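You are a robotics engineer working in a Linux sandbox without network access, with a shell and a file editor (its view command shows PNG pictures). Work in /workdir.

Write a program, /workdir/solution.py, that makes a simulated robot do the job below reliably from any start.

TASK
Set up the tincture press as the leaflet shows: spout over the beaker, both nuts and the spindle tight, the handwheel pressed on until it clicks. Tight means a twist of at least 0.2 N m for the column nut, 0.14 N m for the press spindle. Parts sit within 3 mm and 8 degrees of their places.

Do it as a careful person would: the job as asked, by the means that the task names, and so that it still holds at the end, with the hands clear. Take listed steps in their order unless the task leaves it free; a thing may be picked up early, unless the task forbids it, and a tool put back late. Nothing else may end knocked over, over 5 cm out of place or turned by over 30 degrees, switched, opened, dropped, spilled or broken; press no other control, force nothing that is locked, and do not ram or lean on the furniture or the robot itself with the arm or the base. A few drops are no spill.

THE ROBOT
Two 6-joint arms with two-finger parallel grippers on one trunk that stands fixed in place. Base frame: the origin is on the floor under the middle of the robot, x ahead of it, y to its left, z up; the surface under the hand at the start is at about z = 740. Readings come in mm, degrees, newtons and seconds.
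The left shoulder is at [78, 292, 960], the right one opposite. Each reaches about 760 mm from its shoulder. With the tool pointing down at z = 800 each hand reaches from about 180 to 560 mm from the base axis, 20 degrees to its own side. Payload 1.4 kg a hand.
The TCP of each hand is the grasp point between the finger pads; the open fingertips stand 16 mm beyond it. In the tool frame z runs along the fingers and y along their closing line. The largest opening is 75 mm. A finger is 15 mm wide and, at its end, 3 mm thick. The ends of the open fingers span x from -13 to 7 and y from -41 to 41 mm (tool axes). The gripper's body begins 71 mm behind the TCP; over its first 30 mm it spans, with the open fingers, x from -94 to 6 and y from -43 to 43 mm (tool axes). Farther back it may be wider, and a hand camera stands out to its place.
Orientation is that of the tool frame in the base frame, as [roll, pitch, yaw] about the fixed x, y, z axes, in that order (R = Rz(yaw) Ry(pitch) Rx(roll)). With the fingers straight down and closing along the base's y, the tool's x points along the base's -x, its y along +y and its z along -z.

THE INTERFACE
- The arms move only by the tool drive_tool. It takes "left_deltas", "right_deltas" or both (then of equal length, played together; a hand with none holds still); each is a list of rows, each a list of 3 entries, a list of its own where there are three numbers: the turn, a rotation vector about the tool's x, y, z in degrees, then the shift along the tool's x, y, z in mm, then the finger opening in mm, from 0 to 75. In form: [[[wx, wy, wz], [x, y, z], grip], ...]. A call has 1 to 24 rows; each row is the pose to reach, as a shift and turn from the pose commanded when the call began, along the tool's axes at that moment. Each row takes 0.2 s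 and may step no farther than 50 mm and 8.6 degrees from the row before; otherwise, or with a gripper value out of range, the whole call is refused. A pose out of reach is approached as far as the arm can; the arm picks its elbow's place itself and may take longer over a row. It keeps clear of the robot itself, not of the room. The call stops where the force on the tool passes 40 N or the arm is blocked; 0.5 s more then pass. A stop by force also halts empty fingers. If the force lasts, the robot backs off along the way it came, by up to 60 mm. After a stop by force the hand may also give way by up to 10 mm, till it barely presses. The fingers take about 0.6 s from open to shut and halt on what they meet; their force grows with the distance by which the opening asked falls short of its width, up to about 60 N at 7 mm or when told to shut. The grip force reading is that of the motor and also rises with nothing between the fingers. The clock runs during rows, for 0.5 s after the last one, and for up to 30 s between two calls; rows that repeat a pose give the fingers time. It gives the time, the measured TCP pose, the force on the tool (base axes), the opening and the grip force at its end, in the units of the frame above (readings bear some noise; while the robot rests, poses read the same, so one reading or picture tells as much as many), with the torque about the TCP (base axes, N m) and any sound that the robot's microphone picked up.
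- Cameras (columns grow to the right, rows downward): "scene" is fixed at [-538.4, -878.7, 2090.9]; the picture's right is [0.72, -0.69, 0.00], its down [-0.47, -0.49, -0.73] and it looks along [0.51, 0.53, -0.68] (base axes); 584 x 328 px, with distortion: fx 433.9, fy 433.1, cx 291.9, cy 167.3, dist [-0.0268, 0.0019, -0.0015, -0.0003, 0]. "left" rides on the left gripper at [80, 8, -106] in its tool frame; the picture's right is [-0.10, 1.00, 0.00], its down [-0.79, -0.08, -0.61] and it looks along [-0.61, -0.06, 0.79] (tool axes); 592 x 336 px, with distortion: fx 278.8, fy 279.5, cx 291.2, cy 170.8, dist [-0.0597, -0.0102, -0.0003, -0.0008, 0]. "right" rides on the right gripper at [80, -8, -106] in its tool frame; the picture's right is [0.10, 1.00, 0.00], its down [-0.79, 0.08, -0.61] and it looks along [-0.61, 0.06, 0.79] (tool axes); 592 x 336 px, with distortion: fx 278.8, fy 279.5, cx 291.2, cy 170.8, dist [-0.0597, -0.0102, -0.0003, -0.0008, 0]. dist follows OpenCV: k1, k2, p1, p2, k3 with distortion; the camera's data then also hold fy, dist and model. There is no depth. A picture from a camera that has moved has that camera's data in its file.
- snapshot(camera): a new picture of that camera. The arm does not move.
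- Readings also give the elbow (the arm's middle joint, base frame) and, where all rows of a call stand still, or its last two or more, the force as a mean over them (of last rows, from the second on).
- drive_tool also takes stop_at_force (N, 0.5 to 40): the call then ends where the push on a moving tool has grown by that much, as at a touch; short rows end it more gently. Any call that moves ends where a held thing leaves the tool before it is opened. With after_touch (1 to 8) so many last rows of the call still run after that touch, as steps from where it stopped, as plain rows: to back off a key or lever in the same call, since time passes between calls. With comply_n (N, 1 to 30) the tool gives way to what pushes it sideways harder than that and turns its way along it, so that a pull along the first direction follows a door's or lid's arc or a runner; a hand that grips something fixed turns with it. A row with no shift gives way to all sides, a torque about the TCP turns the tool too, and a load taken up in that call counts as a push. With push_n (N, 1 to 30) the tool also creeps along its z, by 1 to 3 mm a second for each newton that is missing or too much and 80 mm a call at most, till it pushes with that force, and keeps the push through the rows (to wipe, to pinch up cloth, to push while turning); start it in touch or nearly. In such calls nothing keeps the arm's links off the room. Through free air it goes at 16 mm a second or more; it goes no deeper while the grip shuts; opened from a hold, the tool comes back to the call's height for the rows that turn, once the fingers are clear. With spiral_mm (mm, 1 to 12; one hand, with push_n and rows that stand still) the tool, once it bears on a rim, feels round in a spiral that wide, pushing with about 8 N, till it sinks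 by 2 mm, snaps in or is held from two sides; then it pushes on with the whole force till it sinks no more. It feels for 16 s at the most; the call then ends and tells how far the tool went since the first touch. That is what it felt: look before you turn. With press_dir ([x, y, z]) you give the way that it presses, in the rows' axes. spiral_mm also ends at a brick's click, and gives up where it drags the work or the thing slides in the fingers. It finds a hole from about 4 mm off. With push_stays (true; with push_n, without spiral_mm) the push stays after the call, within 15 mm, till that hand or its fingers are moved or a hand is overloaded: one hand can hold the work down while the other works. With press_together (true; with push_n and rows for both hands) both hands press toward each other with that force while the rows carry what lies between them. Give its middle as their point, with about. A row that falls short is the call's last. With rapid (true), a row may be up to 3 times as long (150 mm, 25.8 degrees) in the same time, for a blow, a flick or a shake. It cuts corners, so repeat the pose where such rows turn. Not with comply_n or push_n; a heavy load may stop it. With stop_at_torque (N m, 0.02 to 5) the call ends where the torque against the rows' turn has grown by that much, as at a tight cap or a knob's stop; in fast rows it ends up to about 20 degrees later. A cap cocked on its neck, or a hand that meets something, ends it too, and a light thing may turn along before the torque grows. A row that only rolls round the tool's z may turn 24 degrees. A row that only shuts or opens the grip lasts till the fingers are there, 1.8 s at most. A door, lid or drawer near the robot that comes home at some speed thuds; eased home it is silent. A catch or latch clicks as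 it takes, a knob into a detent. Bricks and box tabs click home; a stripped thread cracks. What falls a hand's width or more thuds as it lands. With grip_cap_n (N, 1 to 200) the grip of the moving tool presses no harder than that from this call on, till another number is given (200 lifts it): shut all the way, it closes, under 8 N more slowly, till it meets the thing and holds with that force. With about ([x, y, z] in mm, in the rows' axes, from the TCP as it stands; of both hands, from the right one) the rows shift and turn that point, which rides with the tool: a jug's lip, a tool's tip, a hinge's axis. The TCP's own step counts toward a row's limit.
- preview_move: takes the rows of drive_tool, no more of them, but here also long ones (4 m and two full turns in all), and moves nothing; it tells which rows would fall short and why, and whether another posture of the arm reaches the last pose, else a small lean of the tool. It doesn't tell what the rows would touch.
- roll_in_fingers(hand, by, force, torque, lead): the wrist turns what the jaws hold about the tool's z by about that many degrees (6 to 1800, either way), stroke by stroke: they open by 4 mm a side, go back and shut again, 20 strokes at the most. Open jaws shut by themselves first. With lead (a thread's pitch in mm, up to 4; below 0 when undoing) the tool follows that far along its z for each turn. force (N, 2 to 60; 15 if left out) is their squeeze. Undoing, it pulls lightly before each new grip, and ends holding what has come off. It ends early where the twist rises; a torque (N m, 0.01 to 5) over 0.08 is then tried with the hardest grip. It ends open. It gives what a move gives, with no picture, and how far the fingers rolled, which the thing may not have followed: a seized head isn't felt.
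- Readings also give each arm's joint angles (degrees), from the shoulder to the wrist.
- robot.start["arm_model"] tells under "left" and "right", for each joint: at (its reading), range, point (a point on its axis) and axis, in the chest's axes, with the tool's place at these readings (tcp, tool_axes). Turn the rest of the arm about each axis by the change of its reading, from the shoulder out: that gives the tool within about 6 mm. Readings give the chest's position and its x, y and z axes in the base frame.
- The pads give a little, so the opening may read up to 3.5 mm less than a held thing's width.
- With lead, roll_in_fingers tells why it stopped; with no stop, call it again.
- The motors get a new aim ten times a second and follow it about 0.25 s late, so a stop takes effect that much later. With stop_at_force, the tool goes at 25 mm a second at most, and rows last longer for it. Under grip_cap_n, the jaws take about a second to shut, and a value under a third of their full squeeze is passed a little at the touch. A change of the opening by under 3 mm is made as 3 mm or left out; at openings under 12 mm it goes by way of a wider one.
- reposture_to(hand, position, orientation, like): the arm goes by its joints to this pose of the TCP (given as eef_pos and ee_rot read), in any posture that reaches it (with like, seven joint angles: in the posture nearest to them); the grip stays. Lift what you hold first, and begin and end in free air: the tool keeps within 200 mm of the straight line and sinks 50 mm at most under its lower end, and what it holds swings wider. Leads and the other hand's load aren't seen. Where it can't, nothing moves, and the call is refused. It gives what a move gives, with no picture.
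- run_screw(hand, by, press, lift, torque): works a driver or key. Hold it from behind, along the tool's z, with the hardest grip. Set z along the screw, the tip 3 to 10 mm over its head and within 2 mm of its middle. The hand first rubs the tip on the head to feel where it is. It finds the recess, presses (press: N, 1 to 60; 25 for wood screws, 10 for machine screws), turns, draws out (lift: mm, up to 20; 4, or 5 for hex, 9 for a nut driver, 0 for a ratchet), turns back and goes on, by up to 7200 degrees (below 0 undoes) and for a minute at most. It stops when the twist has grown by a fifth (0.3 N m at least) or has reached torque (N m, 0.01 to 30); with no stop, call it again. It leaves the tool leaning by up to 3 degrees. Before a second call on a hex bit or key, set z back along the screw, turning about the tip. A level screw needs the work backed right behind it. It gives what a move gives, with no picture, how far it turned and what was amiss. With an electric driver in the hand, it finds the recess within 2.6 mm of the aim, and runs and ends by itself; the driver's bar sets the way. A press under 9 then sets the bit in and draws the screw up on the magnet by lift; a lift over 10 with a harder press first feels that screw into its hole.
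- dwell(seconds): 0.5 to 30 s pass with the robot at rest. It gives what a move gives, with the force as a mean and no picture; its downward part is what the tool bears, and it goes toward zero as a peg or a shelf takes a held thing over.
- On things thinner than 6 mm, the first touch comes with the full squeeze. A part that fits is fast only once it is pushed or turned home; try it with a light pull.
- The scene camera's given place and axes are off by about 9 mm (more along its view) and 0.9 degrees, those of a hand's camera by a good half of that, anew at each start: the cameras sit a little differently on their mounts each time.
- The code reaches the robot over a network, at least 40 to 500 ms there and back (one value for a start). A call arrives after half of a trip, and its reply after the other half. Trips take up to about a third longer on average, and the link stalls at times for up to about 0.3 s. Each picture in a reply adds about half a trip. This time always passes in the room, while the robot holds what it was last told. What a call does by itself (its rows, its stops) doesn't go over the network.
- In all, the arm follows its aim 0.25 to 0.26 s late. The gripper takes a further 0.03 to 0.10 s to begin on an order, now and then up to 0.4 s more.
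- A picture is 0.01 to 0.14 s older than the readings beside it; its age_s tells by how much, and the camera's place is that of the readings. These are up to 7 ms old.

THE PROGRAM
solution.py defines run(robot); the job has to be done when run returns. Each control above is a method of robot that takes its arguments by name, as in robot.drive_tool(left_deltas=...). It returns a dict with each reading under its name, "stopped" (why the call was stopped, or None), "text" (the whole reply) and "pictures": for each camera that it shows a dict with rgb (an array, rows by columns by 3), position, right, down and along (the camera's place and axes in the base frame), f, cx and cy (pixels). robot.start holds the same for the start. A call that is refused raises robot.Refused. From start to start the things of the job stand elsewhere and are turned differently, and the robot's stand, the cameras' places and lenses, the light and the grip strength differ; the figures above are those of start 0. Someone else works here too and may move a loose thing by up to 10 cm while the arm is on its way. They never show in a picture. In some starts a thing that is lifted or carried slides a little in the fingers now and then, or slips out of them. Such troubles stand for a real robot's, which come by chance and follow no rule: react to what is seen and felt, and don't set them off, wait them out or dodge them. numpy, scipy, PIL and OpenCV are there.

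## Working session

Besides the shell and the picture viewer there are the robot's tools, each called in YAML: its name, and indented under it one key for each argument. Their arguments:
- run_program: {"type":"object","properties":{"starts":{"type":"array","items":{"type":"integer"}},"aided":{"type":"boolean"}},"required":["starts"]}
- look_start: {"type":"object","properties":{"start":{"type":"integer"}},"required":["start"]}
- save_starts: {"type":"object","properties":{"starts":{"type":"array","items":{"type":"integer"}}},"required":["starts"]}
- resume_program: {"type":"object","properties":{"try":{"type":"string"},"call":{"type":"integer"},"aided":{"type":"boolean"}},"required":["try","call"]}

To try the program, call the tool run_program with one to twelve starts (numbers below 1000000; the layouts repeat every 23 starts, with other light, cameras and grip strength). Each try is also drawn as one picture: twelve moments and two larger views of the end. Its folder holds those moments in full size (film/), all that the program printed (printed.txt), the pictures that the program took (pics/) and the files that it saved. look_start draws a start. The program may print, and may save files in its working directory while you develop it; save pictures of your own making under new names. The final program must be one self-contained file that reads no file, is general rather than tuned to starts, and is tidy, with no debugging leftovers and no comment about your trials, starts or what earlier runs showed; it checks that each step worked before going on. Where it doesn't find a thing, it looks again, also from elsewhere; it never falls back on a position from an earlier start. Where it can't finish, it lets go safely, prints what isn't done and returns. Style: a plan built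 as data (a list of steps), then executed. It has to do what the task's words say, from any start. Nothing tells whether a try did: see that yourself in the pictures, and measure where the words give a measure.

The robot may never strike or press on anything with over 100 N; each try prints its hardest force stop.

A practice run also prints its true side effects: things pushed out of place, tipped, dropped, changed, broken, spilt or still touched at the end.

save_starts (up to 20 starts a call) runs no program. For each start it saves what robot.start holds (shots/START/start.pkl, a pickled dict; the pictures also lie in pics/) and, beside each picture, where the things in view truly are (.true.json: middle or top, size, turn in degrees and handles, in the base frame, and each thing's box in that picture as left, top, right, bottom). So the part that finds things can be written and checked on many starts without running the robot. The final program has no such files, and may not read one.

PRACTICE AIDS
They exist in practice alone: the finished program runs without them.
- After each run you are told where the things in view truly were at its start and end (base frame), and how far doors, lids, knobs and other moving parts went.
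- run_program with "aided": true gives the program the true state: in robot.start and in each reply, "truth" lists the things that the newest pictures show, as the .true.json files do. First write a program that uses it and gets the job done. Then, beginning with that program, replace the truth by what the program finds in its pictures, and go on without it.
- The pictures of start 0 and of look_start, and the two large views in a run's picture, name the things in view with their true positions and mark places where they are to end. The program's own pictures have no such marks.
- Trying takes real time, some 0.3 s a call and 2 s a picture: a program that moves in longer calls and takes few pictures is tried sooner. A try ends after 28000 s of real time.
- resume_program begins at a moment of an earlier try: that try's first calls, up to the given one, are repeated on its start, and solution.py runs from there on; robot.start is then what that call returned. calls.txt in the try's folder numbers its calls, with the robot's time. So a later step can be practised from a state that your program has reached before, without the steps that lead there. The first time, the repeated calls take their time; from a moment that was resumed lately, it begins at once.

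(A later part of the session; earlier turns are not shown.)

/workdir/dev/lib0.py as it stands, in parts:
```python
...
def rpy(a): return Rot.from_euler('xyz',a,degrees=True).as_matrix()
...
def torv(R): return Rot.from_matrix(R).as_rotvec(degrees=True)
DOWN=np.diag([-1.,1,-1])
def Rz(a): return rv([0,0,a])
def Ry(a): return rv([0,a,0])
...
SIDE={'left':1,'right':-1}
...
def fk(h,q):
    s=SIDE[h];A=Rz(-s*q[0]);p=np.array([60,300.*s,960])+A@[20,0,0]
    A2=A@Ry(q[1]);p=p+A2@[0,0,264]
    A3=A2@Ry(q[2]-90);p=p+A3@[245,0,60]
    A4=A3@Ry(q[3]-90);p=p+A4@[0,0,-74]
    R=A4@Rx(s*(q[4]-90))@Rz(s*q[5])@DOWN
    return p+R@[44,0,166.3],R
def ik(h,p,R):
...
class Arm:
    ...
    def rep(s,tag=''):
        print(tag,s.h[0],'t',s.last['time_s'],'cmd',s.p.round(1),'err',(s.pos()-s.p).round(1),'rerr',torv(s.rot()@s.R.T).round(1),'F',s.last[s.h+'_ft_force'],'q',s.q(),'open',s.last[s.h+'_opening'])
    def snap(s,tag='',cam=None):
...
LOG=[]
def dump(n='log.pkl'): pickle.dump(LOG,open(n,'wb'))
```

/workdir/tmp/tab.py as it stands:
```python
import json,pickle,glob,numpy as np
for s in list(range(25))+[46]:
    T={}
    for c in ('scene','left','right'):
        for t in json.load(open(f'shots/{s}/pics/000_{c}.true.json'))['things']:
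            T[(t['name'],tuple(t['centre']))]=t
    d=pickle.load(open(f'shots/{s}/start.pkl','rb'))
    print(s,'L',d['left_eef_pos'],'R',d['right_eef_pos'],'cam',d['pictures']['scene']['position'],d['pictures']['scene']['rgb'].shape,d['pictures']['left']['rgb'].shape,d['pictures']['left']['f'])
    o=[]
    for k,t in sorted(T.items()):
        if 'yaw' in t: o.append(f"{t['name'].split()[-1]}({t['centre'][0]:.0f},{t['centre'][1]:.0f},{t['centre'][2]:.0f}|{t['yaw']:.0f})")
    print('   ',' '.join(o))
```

View /workdir/start0/pics/000_scene.png

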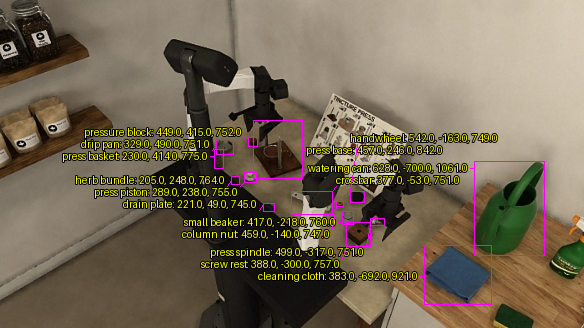

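```bash
cd /workdir && python tmp/tab.py | grep '^    ' | head -24; cat dev/sheet.py; ls runs/007_start1 runs/007_start1/pics | head -60; cat shots/1/pics/000_left.true.json | head -80
```

```text
    nut(459,-140,747|-107) nut(492,-78,747|166) crossbar(377,-53,751|107) plate(221,49,745|31) pan(329,490,751|174) handwheel(542,-163,749|-32) bundle(205,248,764|132) base(457,246,842|73) basket(230,414,775|6) piston(289,238,755|96) spindle(499,-317,751|-51) block(449,415,752|32) rest(388,-300,757|-90) beaker(417,-218,760|-19) can(628,-700,1061|0)
    nut(459,-165,747|-91) nut(642,39,747|-104) crossbar(599,-163,751|-8) plate(324,252,745|129) pan(329,124,751|-101) handwheel(307,-240,749|160) bundle(424,261,764|-23) base(514,48,842|-100) basket(426,437,775|-54) piston(369,611,755|-89) spindle(428,-358,751|-172) block(305,-62,752|167) rest(488,-250,757|-90) beaker(320,-152,760|-14)
    nut(438,-75,747|142) nut(622,-183,747|-74) crossbar(491,-413,751|179) plate(462,275,745|-165) pan(480,417,751|88) handwheel(752,-247,749|39) bundle(301,255,764|97) base(510,94,842|-28) basket(341,338,775|-93) piston(638,395,755|-11) spindle(405,-199,751|36) block(333,66,752|-158) rest(488,-300,757|-90) beaker(315,-173,760|21)
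    nut(372,-65,747|80) nut(519,-170,747|-107) crossbar(689,-333,751|56) plate(304,-59,745|-176) pan(316,167,751|162) handwheel(313,-307,749|-81) bundle(617,270,764|-10) base(547,18,842|20) basket(534,318,775|159) piston(348,337,755|60) spindle(400,-153,751|163) block(512,226,752|28) rest(488,-350,757|-90) beaker(651,-156,760|-12)
    nut(370,-118,747|91) nut(520,-250,747|165) crossbar(727,-391,751|90) plate(671,-67,745|-101) pan(601,209,751|104) handwheel(428,-318,749|-64) bundle(551,99,764|101) base(504,-65,842|-73) basket(622,316,775|-110) piston(452,194,755|-87) spindle(383,-215,751|-174) block(471,334,752|-9) rest(538,-400,757|-90) beaker(346,-319,760|0)
    nut(440,-297,747|69) nut(577,-15,747|124) crossbar(695,-113,751|-152) plate(358,278,745|-173) pan(496,541,751|-165) handwheel(405,-35,749|-99) bundle(396,536,764|35) base(577,186,842|93) basket(642,528,775|123) piston(531,389,755|131) spindle(471,26,751|93) block(435,228,752|30) rest(538,-150,757|-90) beaker(339,196,760|-171)
    nut(581,-285,747|37) nut(589,-201,747|-50) crossbar(643,-544,751|157) plate(390,-24,745|71) pan(288,-17,751|-2) handwheel(334,-458,749|54) bundle(431,301,764|-116) base(456,-224,842|-92) basket(311,-125,775|-125) piston(484,94,755|105) spindle(288,-357,751|-139) block(230,-182,752|180) rest(438,-550,757|-90) beaker(319,-277,760|102)
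    nut(285,-526,747|-108) nut(491,-582,747|86) crossbar(240,-749,751|40) plate(764,-200,745|55) pan(694,-313,751|-39) handwheel(259,-362,749|-36) bundle(534,-302,764|-48) base(431,-457,842|43) basket(637,-213,775|130) piston(450,-91,755|-17) spindle(425,-632,751|-136) block(554,-194,752|45) rest(168,-663,757|-135) beaker(407,-268,760|124)
    nut(355,-543,747|-129) nut(597,-246,747|3) crossbar(589,-502,751|36) plate(355,294,745|87) pan(399,174,751|89) handwheel(526,-252,749|74) bundle(284,-114,764|66) leaflet(751,-132,873|-94) base(483,-76,842|-169) basket(536,345,775|-160) piston(537,152,755|-118) spindle(329,-289,751|19) block(296,88,752|-105) rest(438,-450,757|-90) beaker(265,-365,760|-138)
    nut(303,-368,747|60) nut(519,-435,747|58) crossbar(607,-455,751|-103) plate(312,409,745|-147) pan(539,172,751|-155) handwheel(337,-30,749|162) bundle(432,228,764|174) base(535,-46,842|4) basket(510,473,775|13) piston(685,271,755|-4) spindle(340,-232,751|84) block(302,208,752|-46) rest(488,-350,757|-90) beaker(394,-415,760|147)
    nut(304,-140,747|-6) nut(411,-328,747|-165) crossbar(607,-323,751|-83) plate(360,336,745|-131) pan(507,129,751|160) handwheel(361,-418,749|69) bundle(586,399,764|-16) base(508,-84,842|-138) basket(566,254,775|30) piston(461,349,755|150) spindle(337,-278,751|110) block(335,199,752|-31) rest(488,-400,757|-90) beaker(496,-271,760|-36)
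    nut(287,-152,747|85) nut(575,-206,747|123) crossbar(540,-347,751|104) plate(413,131,745|91) pan(582,44,751|-99) handwheel(448,-606,749|-143) bundle(505,148,764|-7) base(408,-182,842|89) basket(409,241,775|-102) piston(694,183,755|78) spindle(710,-406,751|59) block(489,-8,752|-180) rest(488,-500,757|-90) beaker(343,-454,760|-3)
    nut(427,-479,747|-91) nut(538,-239,747|-46) crossbar(607,-290,751|-89) plate(397,118,745|15) pan(389,-9,751|-117) handwheel(409,-223,749|25) bundle(481,128,764|-10) base(573,-32,842|88) basket(377,353,775|-174) piston(677,216,755|4) spindle(378,-121,751|170) block(495,344,752|3) rest(488,-400,757|-90) beaker(352,-413,760|-69)
    nut(248,-410,747|1) nut(581,-210,747|166) crossbar(471,-354,751|178) plate(361,210,745|10) pan(279,30,751|14) handwheel(316,-566,749|-92) bundle(579,172,764|86) base(411,-191,842|167) basket(475,147,775|142) piston(632,88,755|-73) spindle(313,-334,751|-22) block(573,-78,752|72) rest(438,-550,757|-90) beaker(244,-167,760|-49)
    nut(320,-143,747|141) nut(573,-117,747|-86) crossbar(452,-144,751|-12) plate(350,-41,745|23) pan(390,437,751|-169) handwheel(325,-301,749|60) bundle(348,214,764|-136) base(527,39,842|-124) basket(664,403,775|160) piston(573,385,755|29) spindle(408,-427,751|-26) block(520,256,752|11) rest(488,-300,757|-90) beaker(410,-248,760|136)
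    nut(376,-92,747|-155) nut(458,-322,747|-58) crossbar(686,-5,751|89) plate(724,310,745|-144) pan(590,187,751|122) handwheel(401,-195,749|12) bundle(355,204,764|-119) base(556,-10,842|-90) basket(395,404,775|44) piston(541,472,755|-179) spindle(544,-227,751|-30) block(419,28,752|104) rest(538,-350,757|-90) beaker(377,-379,760|-68)
    nut(437,-99,747|67) nut(508,-230,747|140) crossbar(565,-112,751|-171) plate(397,332,745|7) pan(704,460,751|169) handwheel(367,-106,749|-3) bundle(606,424,764|51) base(553,56,842|-23) basket(577,309,775|77) piston(421,473,755|140) spindle(401,-255,751|-27) block(375,29,752|-136) rest(538,-300,757|-90) beaker(635,-333,760|47)
    nut(341,-253,747|-154) nut(673,-318,747|100) crossbar(565,-146,751|-15) plate(387,-55,745|-34) pan(657,314,751|86) handwheel(362,-185,749|101) bundle(418,235,764|155) base(601,33,842|-84) basket(550,402,775|166) piston(382,334,755|11) spindle(454,-228,751|-171) block(482,312,752|116) rest(538,-300,757|-90) beaker(439,-299,760|7)
    nut(339,-40,747|-86) nut(661,-15,747|84) crossbar(562,-325,751|-83) plate(753,312,745|130) pan(342,190,751|174) handwheel(437,-496,749|91) bundle(534,107,764|106) base(470,-56,842|-90) basket(566,238,775|-114) piston(340,353,755|84) spindle(714,-291,751|-34) block(465,242,752|-19) rest(488,-400,757|-90) beaker(692,-378,760|67)
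    nut(429,-289,747|147) nut(431,-100,747|-95) crossbar(704,-357,751|-51) plate(381,115,745|18) pan(619,73,751|135) handwheel(496,-365,749|-11) bundle(620,257,764|-139) base(614,-143,842|174) basket(731,201,775|-155) piston(500,236,755|-51) spindle(442,-214,751|6) block(467,105,752|90) beaker(460,40,760|75)
    nut(388,34,747|-114) nut(622,-5,747|-114) crossbar(731,-165,751|4) plate(389,136,745|0) pan(561,331,751|-163) handwheel(380,-186,749|68) bundle(553,554,764|128) base(506,140,842|-90) basket(549,453,775|14) piston(371,265,755|-6) spindle(624,97,751|134) block(305,53,752|-76) rest(488,-200,757|-90) beaker(319,192,760|154)
    nut(385,-109,747|3) nut(624,-372,747|93) crossbar(478,-182,751|62) plate(439,476,745|-140) pan(588,197,751|36) handwheel(436,-469,749|97) bundle(668,312,764|97) base(569,10,842|-5) basket(528,359,775|-113) piston(464,193,755|1) spindle(614,-264,751|-51) block(482,264,752|-83) rest(538,-350,757|-90) beaker(644,-133,760|-131)
    nut(332,-35,747|104) nut(439,132,747|65) crossbar(705,-308,751|-18) plate(318,54,745|140) pan(627,229,751|96) handwheel(422,-296,749|-22) bundle(438,359,764|-169) base(574,8,842|-178) basket(377,511,775|-162) piston(572,370,755|-56) spindle(426,-39,751|112) block(365,188,752|43) rest(538,-300,757|-90) beaker(364,-207,760|126)
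    nut(459,-140,747|-107) nut(492,-78,747|166) crossbar(377,-53,751|107) plate(221,49,745|31) pan(329,490,751|174) handwheel(542,-163,749|-32) bundle(205,248,764|132) base(457,246,842|73) basket(230,414,775|6) piston(289,238,755|96) spindle(499,-317,751|-51) block(449,415,752|32) rest(388,-300,757|-90) beaker(417,-218,760|-19) can(628,-700,1061|0)
import sys,glob
from PIL import Image,ImageDraw
def sheet(files,out,cols=3,scale=1,rot=True,crop=None):
    ims=[]
    for f in files:
        im=Image.open(f).convert('RGB') if isinstance(f,str) else Image.fromarray(f)
        if rot: im=im.rotate(180)
        if crop: im=im.crop(crop)
        im=im.resize((int(im.width*scale),int(im.height*scale)),Image.LANCZOS)
        if isinstance(f,str): ImageDraw.Draw(im).text((3,3),f.split('/')[-1],fill=(255,0,255))
        ims.append(im)
    w=max(i.width for i in ims);h=max(i.height for i in ims)
    W=Image.new('RGB',(w*cols,h*((len(ims)+cols-1)//cols)))
    for i,im in enumerate(ims): W.paste(im,((i%cols)*w,(i//cols)*h))
    W.save(out)
if __name__=='__main__':
    sheet(sys.argv[3:],'tmp/a.png',int(sys.argv[1]),float(sys.argv[2]))
runs/007_start1:
calls.txt
film
film.png
log.pkl
pics
printed.txt
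solution.py

runs/007_start1/pics:
000_left.json
000_left.png
000_right.json
000_right.png
000_scene.json
000_scene.png
004_left.json
004_left.png
008_left.json
008_left.png
012_left.json
012_left.png
016_left.json
016_left.png
020_left.json
020_left.png
023_left.json
023_left.png
027_left.json
027_left.png
031_left.json
031_left.png
035_left.json
035_left.png
038_left.json
038_left.png
042_left.json
042_left.png
046_left.json
046_left.png
052_left.json
052_left.png
058_left.json
058_left.png
064_left.json
064_left.png
070_left.json
070_left.png
076_left.json
076_left.png
081_left.json
081_left.png
084_left.json
084_left.png
088_left.json
088_left.png
092_left.json
092_left.png
099_right.json
099_right.png
{"time_s": 0.0, "things": [{"name": "press base", "centre": [514.0, 48.0, 842.0], "size": [200.0, 156.0, 205.0], "yaw": -100.0, "tilt": 0, "foot_top_z": [740.0, 945.0], "box": [90, 151, 257, 332]}, {"name": "small beaker", "centre": [320.0, -152.0, 760.0], "size": [40.0, 40.0, 40.0], "yaw": -14.0, "tilt": 0, "foot_top_z": [740.0, 780.0], "box": [-24, 100, 22, 142]}, {"name": "drip pan", "centre": [329.0, 124.0, 751.0], "size": [76.0, 100.0, 22.0], "yaw": -101.0, "tilt": 0, "foot_top_z": [740.0, 762.0], "handles": [[292.0, 131.0, 751.0]], "box": [155, 30, 222, 119]}, {"name": "drain plate", "centre": [324.0, 252.0, 745.0], "size": [53.0, 53.0, 10.0], "yaw": 129.0, "tilt": 0, "foot_top_z": [740.0, 750.0], "box": [269, 23, 315, 72]}, {"name": "press basket", "centre": [426.0, 437.0, 775.0], "size": [58.0, 58.0, 70.0], "yaw": -54.0, "tilt": 0, "foot_top_z": [740.0, 810.0], "box": [416, 76, 490, 145]}, {"name": "herb bundle", "centre": [424.0, 261.0, 764.0], "size": [48.0, 49.0, 48.0], "yaw": -23.0, "tilt": 0, "foot_top_z": [740.0, 788.0], "box": [293, 105, 333, 151]}, {"name":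 "press piston", "centre": [369.0, 611.0, 755.0], "size": [53.0, 53.0, 30.0], "yaw": -89.0, "tilt": 0, "foot_top_z": [740.0, 769.0], "box": [547, 14, 593, 65]}, {"name": "pressure block", "centre": [305.0, -62.0, 752.0], "size": [44.0, 44.0, 24.0], "yaw": 167.0, "tilt": 0, "foot_top_z": [740.0, 764.0], "box": [22, 71, 69, 112]}, {"name": "crossbar", "centre": [599.0, -163.0, 751.0], "size": [176.0, 30.0, 22.0], "yaw": -8.0, "tilt": 0, "foot_top_z": [740.0, 762.0], "box": [74, 209, 116, 252]}, {"name": "column nut", "centre": [459.0, -165.0, 747.0], "size": [28.0, 28.0, 14.0], "yaw": -91.0, "tilt": 0, "foot_top_z": [740.0, 754.0], "box": [48, 183, 69, 200]}, {"name": "column nut", "centre": [642.0, 39.0, 747.0], "size": [28.0, 28.0, 14.0], "yaw": -104.0, "tilt": 0, "foot_top_z": [740.0, 754.0]}, {"name": "press spindle", "centre": [428.0, -358.0, 751.0], "size": [26.0, 26.0, 85.0], "yaw": -172.0, "tilt": 83, "foot_top_z": [733.0, 768.0], "box": [-47, 174, -14, 214]}, {"name": "handwheel", "centre": [307.0, -240.0, 749.0], "size": [58.0, 58.0, 18.0], "yaw": 160.0, "tilt": 0, "foot_top_z": [740.0, 758.0], "box": [-53, 101, -18, 144]}, {"name": "cleaning cloth", "centre": [483.0, -642.0, 921.0], "corners": [[562.0, -568.0, 918.0], [394.0, -582.0, 922.0], [411.0, -715.0, 937.0], [554.0, -716.0, 914.0]], "top_z": 945.0, "own_corners": [[413.0, -564.0, 913.0], [409.0, -574.0, 919.0], [394.0, -582.0, 922.0], [418.0, -563.0, 929.0]], "lies_open": 0.27, "box": [-39, 89, 589, 298]}, {"name": "screw rest", "centre": [488.0, -250.0, 757.0], "size": [64.0, 64.0, 34.0], "yaw": -90.0, "tilt": 0, "foot_top_z": [740.0, 774.0], "box": [-2, 191, 60, 237]}]}
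```

```bash
cd /workdir && python - <<'E'
import sys;sys.path.insert(0,'dev')
import pickle,numpy as np
from sheet import sheet
L=pickle.load(open('runs/007_start1/log.pkl','rb'))
ims=[ (255*(L[i]['pic']['rgb']/255.)**.75).astype(np.uint8)[::-1,::-1] for i in (0,3,8,14,17,19,22,26,30,35,39,41)]
from PIL import Image
Image.fromarray(np.vstack([np.hstack(ims[i:i+3]) for i in range(0,12,3)])).save('tmp/a.png')
E
```

```text
(no output)
```

View /workdir/tmp/a.png

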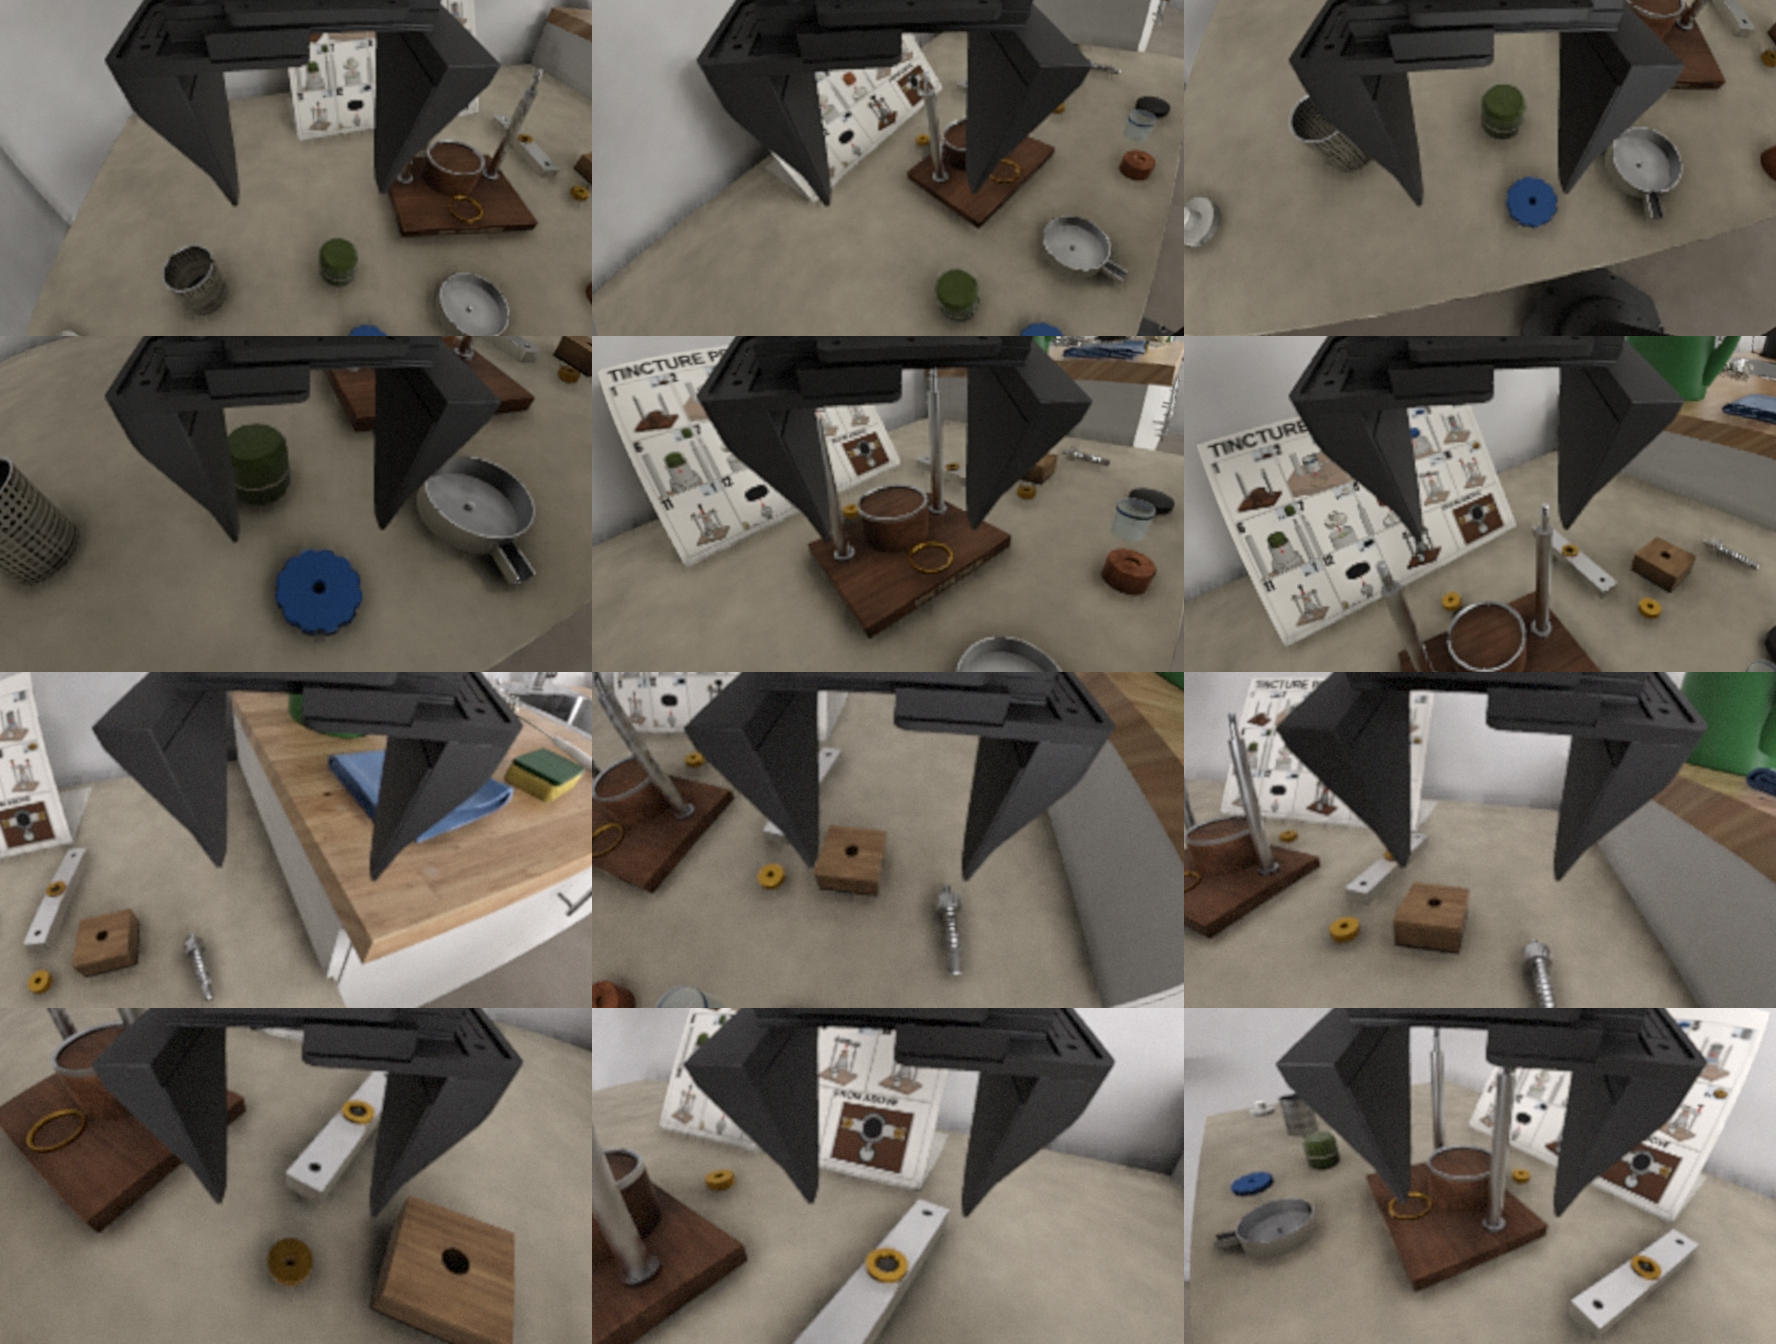

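```bash
cd /workdir && cat > dev/e2.py <<'E'
class J:
    def __init__(s,robot,h):
        s.r=robot;s.h=h;s.last=robot.start;s.g=75;s.c=None
    def read(s): return np.array(s.last[s.h+'_eef_pos']),rpy(s.last[s.h+'_ee_rot'])
    def q(s): return ik(s.h,*s.read())
    def sync(s,p,R):
        s.last=s.r.reposture_to(hand=s.h,position=list(map(float,p)),orientation=Rot.from_matrix(R).as_euler('xyz',degrees=True).tolist());s.c=ik(s.h,p,R);s.note('sync')
    def note(s,tag):
        LOG.append(dict(tag=tag,h=s.h,c=s.c.copy(),q=s.q(),last={k:v for k,v in s.last.items() if k not in('pictures','truth')}))
    def rows(s,Q,tag='',**kw):
        p,R=fk(s.h,s.c);rows=[]
        for q in Q:
            a,B=fk(s.h,q);rows.append([torv(R.T@B).tolist(),(R.T@(a-p)).tolist(),s.g])
        s.last=s.r.drive_tool(**{s.h+'_deltas':rows},**kw);s.c=np.array(Q[-1]);s.note(tag)
        if s.last['stopped']: print('STOP',tag,s.last['stopped'])
    def to(s,q,n,hold=0,tag=''):
        s.rows([s.c+(q-s.c)*(i+1)/n for i in range(n)]+[q]*hold,tag)
def run(robot):
    rng=np.random.default_rng(0)
    for h in SIDE:
        s=SIDE[h];a=J(robot,h)
        for k,(p,yaw,pit) in enumerate((([330,300*s,1000],0,20),([450,200*s,1030],-20*s,35),([560,300*s,1050],0,60))):
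            p=np.array(p,float);R=Rz(yaw)@Ry(-pit)@DOWN
            if k==0:a.sync(p,R)
            else:a.to(ik(h,p,R),16,3,'big')
            q0=ik(h,p,R)
            for i in range(14):
                a.to(q0+rng.uniform(-3,3,6),3,0,'step')
                if i<4:
                    for j in range(3):a.to(a.c,1,0,'hold')
                else:a.to(a.c,3,0,'hold3')
            for d in (1,-1,1):
                for i in range(14):a.to(a.c+.3*d,1,1,'creep')
            a.to(q0+3,2,2,'pre')
            a.rows([q0+np.array([.8,2.2,2.2,1.6,1.2,1.2])*(1-i/24)*np.cos(i*np.pi/2) for i in range(23)]+[q0],'dither')
        a.to(ik(h,np.array([300,330*s,1000.]),Ry(-20)@DOWN),16,0,'big')
    dump()
E
cat dev/lib0.py dev/e2.py > solution.py
```

```text
(no output)
```

run_program:
  starts: [1,2]
  aided: true

```text
start 1: the program ran to its end; ended at 567 s after 488 calls; force stops 0; side effects: none; picture: runs/009_start1/film.png
truly, at the start (base frame, mm): press base middle [514.0, 48.0, 842.0], turned -100.0 degrees; small beaker middle [320.0, -152.0, 760.0], turned -14.0 degrees; drip pan middle [329.0, 124.0, 751.0], turned -101.0 degrees; drain plate middle [324.0, 252.0, 745.0], turned 129.0 degrees; press basket middle [426.0, 437.0, 775.0], turned -54.0 degrees; herb bundle middle [424.0, 261.0, 764.0], turned -23.0 degrees; press piston middle [369.0, 611.0, 755.0], turned -89.0 degrees; pressure block middle [305.0, -62.0, 752.0], turned 167.0 degrees; crossbar middle [599.0, -163.0, 751.0], turned -8.0 degrees; column nut middle [459.0, -165.0, 747.0], turned -91.0 degrees; column nut middle [642.0, 39.0, 747.0], turned -104.0 degrees; press spindle middle [428.0, -358.0, 751.0], turned -172.0 degrees; handwheel middle [307.0, -240.0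, 749.0], turned 160.0 degrees; cleaning cloth middle [483.0, -642.0, 921.0], its own corners [[413.0, -564.0, 913.0], [409.0, -574.0, 919.0], [394.0, -582.0, 922.0], [418.0, -563.0, 929.0]], 27% lying open; screw rest middle [488.0, -250.0, 757.0], turned -90.0 degrees
truly, at the end (base frame, mm): press base middle [514.0, 48.0, 842.0], turned -100.0 degrees; small beaker middle [320.0, -152.0, 760.0], turned -14.0 degrees; drip pan middle [329.0, 124.0, 751.0], turned -101.0 degrees; drain plate middle [324.0, 252.0, 745.0], turned 129.0 degrees; press basket middle [426.0, 437.0, 775.0], turned -54.0 degrees; herb bundle middle [424.0, 261.0, 764.0], turned -23.0 degrees; press piston middle [369.0, 611.0, 755.0], turned -89.0 degrees; pressure block middle [305.0, -62.0, 752.0], turned 167.0 degrees; crossbar middle [599.0, -163.0, 751.0], turned -8.0 degrees; column nut middle [459.0, -165.0, 747.0], turned -91.0 degrees; column nut middle [642.0, 39.0, 747.0], turned -104.0 degrees; press spindle middle [428.0, -358.0, 751.0], turned -172.0 degrees; handwheel middle [307.0, -240.0, 749.0], turned 160.0 degrees; screw rest middle [488.0, -250.0, 757.0], turned -90.0 degrees; cleaning cloth middle [483.0, -642.0, 921.0], its own corners [[413.0, -564.0, 913.0], [409.0, -574.0, 919.0], [394.0, -582.0, 922.0], [418.0, -563.0, 929.0]], 27% lying open

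start 2: the program ran to its end; ended at 573 s after 488 calls; force stops 0; side effects: none; picture: runs/009_start2/film.png
truly, at the start (base frame, mm): press base middle [510.0, 94.0, 842.0], turned -28.0 degrees; small beaker middle [315.0, -173.0, 760.0], turned 21.0 degrees; drip pan middle [480.0, 417.0, 751.0], turned 88.0 degrees; drain plate middle [462.0, 275.0, 745.0], turned -165.0 degrees; press basket middle [341.0, 338.0, 775.0], turned -93.0 degrees; herb bundle middle [301.0, 255.0, 764.0], turned 97.0 degrees; press piston middle [638.0, 395.0, 755.0], turned -11.0 degrees; pressure block middle [333.0, 66.0, 752.0], turned -158.0 degrees; crossbar middle [491.0, -413.0, 751.0], turned 179.0 degrees; column nut middle [622.0, -183.0, 747.0], turned -74.0 degrees; column nut middle [438.0, -75.0, 747.0], turned 142.0 degrees; press spindle middle [405.0, -199.0, 751.0], turned 36.0 degrees; handwheel middle [752.0, -247.0, 749.0], turned 39.0 degrees; cleaning cloth middle [483.0, -692.0, 921.0], its own corners [[413.0, -614.0, 913.0], [409.0, -624.0, 919.0], [394.0, -632.0, 922.0], [418.0, -613.0, 929.0]], 27% lying open; screw rest middle [488.0, -300.0, 757.0], turned -90.0 degrees
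truly, at the end (base frame, mm): press base middle [510.0, 94.0, 842.0], turned -28.0 degrees; small beaker middle [315.0, -173.0, 760.0], turned 21.0 degrees; drip pan middle [480.0, 417.0, 751.0], turned 88.0 degrees; drain plate middle [462.0, 275.0, 745.0], turned -165.0 degrees; press basket middle [341.0, 338.0, 775.0], turned -93.0 degrees; herb bundle middle [301.0, 255.0, 764.0], turned 97.0 degrees; press piston middle [638.0, 395.0, 755.0], turned -11.0 degrees; pressure block middle [333.0, 66.0, 752.0], turned -158.0 degrees; crossbar middle [491.0, -413.0, 751.0], turned 179.0 degrees; column nut middle [622.0, -183.0, 747.0], turned -74.0 degrees; column nut middle [438.0, -75.0, 747.0], turned 142.0 degrees; press spindle middle [405.0, -199.0, 751.0], turned 36.0 degrees; handwheel middle [752.0, -247.0, 749.0], turned 39.0 degrees; screw rest middle [488.0, -300.0, 757.0], turned -90.0 degrees; cleaning cloth middle [483.0, -692.0, 921.0], its own corners [[413.0, -614.0, 913.0], [409.0, -624.0, 919.0], [394.0, -632.0, 922.0], [418.0, -613.0, 929.0]], 27% lying open
```

```bash
cd /workdir && python -c "import matplotlib; print(matplotlib.__version__)"; python - <<'E'
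import sys;sys.path.insert(0,'dev')
from lib0 import *
np.set_printoptions(precision=2,linewidth=220)
L=pickle.load(open('runs/009_start1/log.pkl','rb'))
print(L[3]['last']['text'])
pq=L[0]['q']
for l in L[:82]:
    if l['tag']=='creep' and L.index(l)%2 if False else False: continue
    print(l['tag'][:5].ljust(5),'dq',(l['q']-pq).round(2),'defl',(l['c']-l['q']).round(2),l['last'][l['h']+'_ft_force']);pq=l['q']
E
```

```text
time_s: 3.9
left_eef_pos: [345.9, 299.7, 1014.8]
left_ee_rot: [179.6, 24.6, -178.4]
left_ft_force: [0.3, 2.1, -2.5]
left_mean force: [0.22, 1.11, -2.17]
left_torque: [-0.03, 0.07, -0.04]
left_opening: 74.9
left_grasp_force: 0.0
left_joint angles: [0.5, -9.7, 0.0, 106.3, 58.8, 91.3, 1.9]
left_elbow: [36.0, 300.0, 1220.0]
right_eef_pos: [290.4, -414.1, 971.5]
right_ee_rot: [-180.0, -1.1, 179.6]
right_ft_force: [0.2, -0.4, 0.9]
right_mean force: [0.12, -0.03, 0.11]
right_torque: [0.03, 0.03, 0.0]
right_opening: 74.9
right_grasp_force: 0.0
right_joint angles: [-22.5, 6.4, 0.0, 99.9, 74.7, 90.4, -22.0]
right_elbow: [105.9, -319.0, 1222.0]
left joints allow a turn about the tool's z of: [130.0, -120.0]
chest position: [-0.1, 0.0, 960.3]
chest axes: [[1.0, 0.0, 0.0], [0.0, 1.0, 0.0], [0.0, 0.0, 1.0]]
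sync  dq [0. 0. 0. 0. 0. 0.] defl [-0.18  0.07  0.99 -2.05 -0.18 -1.68] [1.6, -1.1, 2.3]
step  dq [ 0.33 -0.37 -1.06 -4.04  1.01  0.05] defl [ 0.32 -0.95 -0.7  -0.91  0.69  0.74] [-1.2, 1.6, -1.6]
hold  dq [ 0.   -0.02  0.02 -0.09  0.09  0.18] defl [ 0.31 -0.92 -0.72 -0.82  0.6   0.56] [0.8, 1.4, -3.0]
hold  dq [ 0.    0.01 -0.05  0.04  0.    0.  ] defl [ 0.31 -0.93 -0.67 -0.86  0.6   0.56] [0.3, 2.1, -2.5]
hold  dq [-0.01  0.02 -0.04  0.02 -0.05 -0.1 ] defl [ 0.33 -0.95 -0.63 -0.88  0.65  0.66] [0.3, 1.5, -2.5]
step  dq [-0.2   0.79  2.27  3.63  0.3  -4.2 ] defl [ 0.34  1.02  0.11  1.    0.36 -0.6 ] [-0.3, 0.3, 1.4]
hold  dq [-0.07 -0.09  0.14  0.14 -0.1  -0.36] defl [ 0.41  1.11 -0.03  0.86  0.47 -0.25] [-0.3, -0.2, 1.3]
hold  dq [ 0.    0.07 -0.05  0.08  0.01  0.  ] defl [ 0.41  1.04  0.02  0.78  0.46 -0.25] [0.4, -0.6, 1.3]
hold  dq [-0.02 -0.    0.02 -0.02 -0.01 -0.02] defl [ 0.43  1.04 -0.01  0.8   0.47 -0.23] [0.4, -0.3, 2.3]
step  dq [ 1.34 -2.48  0.33 -2.78 -0.01  2.07] defl [ 0.59 -0.66  0.78 -0.97  0.76  0.94] [3.2, 0.9, 2.9]
hold  dq [ 0.04  0.03 -0.   -0.11  0.07  0.4 ] defl [ 0.55 -0.68  0.79 -0.86  0.7   0.53] [3.3, 1.8, 2.6]
hold  dq [ 0.   -0.    0.02 -0.02  0.    0.  ] defl [ 0.55 -0.68  0.76 -0.84  0.7   0.53] [2.8, 0.5, 2.1]
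hold  dq [-0.01 -0.02  0.02  0.   -0.04 -0.1 ] defl [ 0.56 -0.66  0.74 -0.84  0.74  0.63] [2.7, 2.0, 2.4]
step  dq [-2.84  0.93 -2.61 -0.31 -0.21  0.24] defl [ 0.06  0.75 -0.85 -0.84 -0.21  1.03] [-3.6, -0.7, -2.0]
hold  dq [ 0.01  0.03 -0.04  0.02  0.05  0.1 ] defl [ 0.05  0.72 -0.81 -0.86 -0.26  0.93] [-2.6, -0.1, -3.0]
hold  dq [ 0.    0.02 -0.04  0.02  0.    0.  ] defl [ 0.05  0.7  -0.77 -0.88 -0.26  0.93] [-2.6, -0.7, -2.8]
hold  dq [ 0.    0.   -0.03  0.02  0.    0.  ] defl [ 0.05  0.7  -0.74 -0.9  -0.26  0.93] [-2.6, -0.4, -2.5]
step  dq [ 1.64 -0.02  4.66  3.17  0.06  0.52] defl [ 0.3   0.49  0.41  1.06 -0.23  0.43] [0.5, 1.7, 2.7]
hold3 dq [ 0.03 -0.06  0.14  0.12  0.03  0.12] defl [ 0.27  0.54  0.27  0.94 -0.26  0.31] [1.4, 0.7, 2.0]
step  dq [ 0.25  0.2  -4.38  0.06 -0.7  -1.19] defl [ 0.46  0.38 -0.52 -0.67 -0.52 -0.55] [-4.6, 1.6, -2.8]
hold3 dq [-0.06  0.01  0.03 -0.05 -0.19 -0.24] defl [ 0.52  0.36 -0.55 -0.63 -0.33 -0.31] [-3.0, 0.7, -1.7]
step  dq [-0.76  2.78  3.6  -1.99  0.09 -0.27] defl [ 0.06  0.58  0.63 -0.82 -0.15  0.03] [-0.6, -1.1, 1.9]
hold3 dq [-0.05  0.03  0.06 -0.38  0.08 -0.05] defl [ 0.11  0.56  0.58 -0.43 -0.23  0.08] [1.3, -0.5, 1.1]
step  dq [ 0.49 -1.67 -2.42  2.5  -1.73  1.23] defl [ 0.28 -1.09 -0.25  0.26 -0.56  0.66] [0.6, 1.0, -3.1]
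hold3 dq [ 0.03 -0.02 -0.01  0.02 -0.09  0.02] defl [ 0.25 -1.07 -0.25  0.23 -0.47  0.63] [0.3, 1.4, -2.0]
step  dq [-2.44  1.7   1.16 -2.52  2.58 -1.94] defl [-0.37  0.2   0.96 -1.16  0.85 -0.82] [-0.3, -1.2, 1.4]
hold3 dq [-0.03  0.03  0.06 -0.3   0.22 -0.22] defl [-0.34  0.17  0.91 -0.86  0.63 -0.6 ] [-0.1, -1.3, 2.3]
step  dq [ 0.92 -3.34 -0.07  1.6  -2.59 -0.05] defl [ 0.26 -0.58 -1.04  0.88 -0.65 -0.58] [0.1, 0.7, -3.2]
hold3 dq [ 0.12 -0.02 -0.06  0.29 -0.19  0.01] defl [ 0.14 -0.56 -0.99  0.59 -0.47 -0.59] [1.2, 1.3, -2.5]
step  dq [ 0.59 -0.04 -2.18 -0.12  0.03  2.53] defl [-0.04 -0.23 -0.96 -0.58 -0.08  0.6 ] [-1.1, 0.1, -2.4]
hold3 dq [-0.06  0.06 -0.24  0.07  0.02  0.04] defl [ 0.02 -0.29 -0.73 -0.66 -0.1   0.56] [-0.9, 1.3, -2.7]
step  dq [-0.74  3.35  0.3  -2.55  1.26  1.74] defl [-0.47  0.82  0.61 -0.95  0.63  0.35] [0.5, -0.3, 2.3]
hold3 dq [-0.01  0.09 -0.06 -0.12  0.14  0.08] defl [-0.46  0.74  0.67 -0.83  0.49  0.27] [-0.1, -0.7, 2.3]
step  dq [0.68 0.21 0.79 0.41 0.07 0.1 ] defl [0.3  0.6  0.69 0.69 0.36 0.58] [1.0, 1.0, 2.0]
hold3 dq [0.06 0.01 0.05 0.05 0.12 0.06] defl [0.24 0.6  0.65 0.63 0.25 0.52] [-0.4, 0.6, 2.2]
step  dq [ 2.82 -1.47  1.55  0.32 -0.31 -0.25] defl [ 0.47 -0.9   0.65  0.75  0.01 -0.48] [3.3, -0.1, 2.3]
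hold3 dq [ 0.07 -0.06  0.03  0.12  0.02  0.07] defl [ 0.4  -0.84  0.61  0.62 -0.01 -0.55] [4.0, 0.5, 1.3]
creep dq [ 0.09 -0.12  0.75  0.07  0.04 -0.09] defl [ 0.61 -0.42  0.16  0.85  0.25 -0.15] [3.8, 0.9, 3.0]
creep dq [ 0.52  0.08 -0.02  0.65  0.18  0.03] defl [ 0.38 -0.2   0.48  0.5   0.37  0.11] [0.0, 1.3, -0.2]
creep dq [ 0.38 -0.07  0.15  0.42  0.31  0.09] defl [0.3  0.17 0.63 0.38 0.37 0.33] [0.8, 0.3, 1.4]
creep dq [0.32 0.01 0.39 0.11 0.24 0.22] defl [0.28 0.46 0.54 0.57 0.42 0.41] [1.5, 1.1, 1.6]
creep dq [0.06 0.   0.41 0.19 0.09 0.07] defl [0.52 0.76 0.43 0.68 0.63 0.64] [0.2, 0.6, 1.5]
creep dq [0.6  0.48 0.02 0.52 0.51 0.59] defl [0.22 0.57 0.7  0.46 0.42 0.35] [0.3, 0.9, 2.2]
creep dq [0.23 0.08 0.66 0.17 0.11 0.23] defl [0.29 0.79 0.34 0.59 0.62 0.42] [0.2, 1.7, 0.0]
creep dq [ 0.32  0.54 -0.01  0.41  0.52  0.32] defl [0.28 0.55 0.65 0.48 0.4  0.4 ] [-0.1, 1.6, 1.9]
creep dq [0.19 0.13 0.2  0.17 0.09 0.09] defl [0.39 0.71 0.75 0.61 0.61 0.6 ] [-0.3, 0.7, 1.5]
creep dq [ 0.25  0.62 -0.    0.62  0.31  0.46] defl [0.44 0.4  1.05 0.28 0.61 0.45] [0.8, 1.3, 1.0]
creep dq [ 0.44 -0.02  0.7  -0.05  0.36  0.05] defl [0.3  0.72 0.65 0.63 0.54 0.69] [-0.3, 1.1, 2.2]
creep dq [0.27 0.56 0.1  0.38 0.29 0.38] defl [0.33 0.46 0.85 0.55 0.56 0.61] [-0.2, 1.4, 2.3]
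creep dq [ 0.39 -0.03  0.68  0.11  0.42  0.49] defl [0.24 0.78 0.47 0.74 0.44 0.42] [-0.9, 1.6, 1.7]
creep dq [ 0.06  0.53 -0.02  0.63  0.23  0.28] defl [0.48 0.55 0.79 0.41 0.5  0.44] [-0.1, 0.9, 1.4]
creep dq [ 0.04 -0.01  0.11  0.   -0.02 -0.06] defl [0.14 0.27 0.39 0.11 0.22 0.21] [-0.3, 0.6, 0.9]
creep dq [-0.26 -0.05  0.04 -0.1  -0.1  -0.06] defl [ 0.1   0.02  0.05 -0.09  0.02 -0.03] [1.6, -0.7, 0.2]
creep dq [-0.01  0.02 -0.04  0.03  0.01  0.09] defl [-0.19 -0.31 -0.21 -0.42 -0.29 -0.42] [0.0, -0.6, -1.1]
creep dq [-0.48 -0.06 -0.02 -0.08 -0.28 -0.67] defl [-0.01 -0.55 -0.48 -0.64 -0.31 -0.05] [0.6, -0.7, -0.8]
creep dq [-0.15 -0.13 -0.04 -0.24 -0.06  0.04] defl [-0.16 -0.72 -0.75 -0.7  -0.55 -0.39] [0.6, -0.7, -1.4]
creep dq [-0.33 -0.1  -0.3  -0.16 -0.42 -0.44] defl [-0.12 -0.92 -0.75 -0.84 -0.42 -0.25] [-0.3, -0.6, -2.5]
creep dq [-0.33 -0.58 -0.17 -0.28 -0.23 -0.05] defl [-0.09 -0.64 -0.88 -0.87 -0.49 -0.5 ] [-0.2, -2.2, -2.4]
creep dq [-0.4  -0.24  0.   -0.71 -0.43 -0.51] defl [ 0.01 -0.7  -1.18 -0.45 -0.37 -0.3 ] [0.5, -0.6, -1.6]
creep dq [-0.27 -0.35 -0.29 -0.39 -0.31 -0.37] defl [-0.02 -0.66 -1.19 -0.36 -0.36 -0.22] [0.8, -1.5, -2.3]
creep dq [-0.06 -0.4  -0.72 -0.1  -0.36 -0.18] defl [-0.26 -0.55 -0.77 -0.56 -0.29 -0.35] [0.2, -0.7, -0.4]
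creep dq [-0.26  0.05 -0.29 -0.16 -0.09 -0.07] defl [-0.29 -0.9  -0.77 -0.7  -0.5  -0.58] [0.1, -1.2, -2.6]
creep dq [-0.48 -0.47 -0.04 -0.53 -0.49 -0.58] defl [-0.11 -0.73 -1.04 -0.47 -0.31 -0.3 ] [0.1, -0.6, -2.0]
creep dq [ 0.06 -0.18 -0.26 -0.25  0.02 -0.05] defl [-0.47 -0.85 -1.07 -0.52 -0.63 -0.56] [-1.1, -0.2, -2.7]
creep dq [-0.38 -0.44 -0.22 -0.37 -0.46 -0.37] defl [-0.4  -0.71 -1.15 -0.46 -0.47 -0.48] [0.2, -1.3, -2.3]
creep dq [ 0.02  0.   -0.    0.    0.01  0.02] defl [-0.12 -0.41 -0.85 -0.16 -0.18 -0.2 ] [0.6, -0.4, -1.2]
creep dq [ 0.29  0.04 -0.08  0.04  0.12  0.08] defl [-0.11 -0.15 -0.47  0.1  -0.    0.01] [-0.9, 1.2, -1.8]
creep dq [-0.   -0.02  0.04 -0.02 -0.03 -0.1 ] defl [ 0.19  0.17 -0.22  0.42  0.33  0.41] [0.9, 0.5, -0.3]
creep dq [ 0.09  0.1  -0.06  0.16  0.07  0.28] defl [0.4  0.37 0.15 0.56 0.55 0.43] [-0.1, 1.1, -0.5]
creep dq [ 0.61 -0.09  0.13  0.07  0.35  0.2 ] defl [0.09 0.75 0.31 0.79 0.5  0.52] [0.3, 2.0, 0.3]
creep dq [ 0.43  0.53 -0.01  0.71  0.48  0.52] defl [-0.03  0.52  0.62  0.38  0.32  0.3 ] [-0.1, 1.2, 1.0]
creep dq [0.14 0.14 0.09 0.08 0.07 0.33] defl [0.13 0.69 0.83 0.59 0.55 0.27] [0.7, 1.4, 1.3]
creep dq [0.19 0.6  0.29 0.54 0.38 0.31] defl [0.24 0.38 0.85 0.35 0.48 0.26] [-0.4, 1.2, 2.0]
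creep dq [ 0.07  0.03  0.65  0.02  0.05 -0.02] defl [0.47 0.65 0.49 0.63 0.73 0.58] [-0.3, 1.6, 1.3]
creep dq [0.38 0.22 0.45 0.18 0.54 0.49] defl [0.39 0.74 0.34 0.74 0.49 0.4 ] [0.4, 0.8, 1.3]
creep dq [0.34 0.75 0.04 0.55 0.34 0.25] defl [0.35 0.29 0.6  0.49 0.45 0.44] [0.4, 0.4, 1.0]
creep dq [ 0.14 -0.02  0.27  0.25 -0.03  0.05] defl [0.51 0.6  0.63 0.54 0.78 0.7 ] [-0.6, 0.7, 1.9]
creep dq [ 0.49 -0.02  0.55  0.23  0.45  0.69] defl [0.32 0.92 0.38 0.61 0.63 0.3 ] [-0.1, 1.2, 1.8]
creep dq [0.38 0.36 0.32 0.38 0.43 0.19] defl [0.25 0.86 0.36 0.54 0.5  0.41] [-1.0, 0.7, 0.9]
pre   dq [-3.09 -0.01 -1.88 -0.03 -0.21 -1.7 ] defl [-0.56 -0.1  -0.51 -0.62 -0.66 -0.81] [-1.8, -0.7, -1.4]
dithe dq [-3.58 -3.13 -3.16 -3.63 -3.67 -3.83] defl [ 0.02  0.03 -0.34  0.01  0.01  0.02] [1.3, 0.2, -0.4]
big   dq [ 13.15  15.09 -17.56 -11.78  -3.32  -4.76] defl [ 0.29  0.88 -0.94 -0.8  -0.44 -0.62] [-5.6, 0.7, -2.3]Traceback (most recent call last):
  File "<string>", line 1, in <module>
    import matplotlib; print(matplotlib.__version__)
    ^^^^^^^^^^^^^^^^^
ModuleNotFoundError: No module named 'matplotlib'
```

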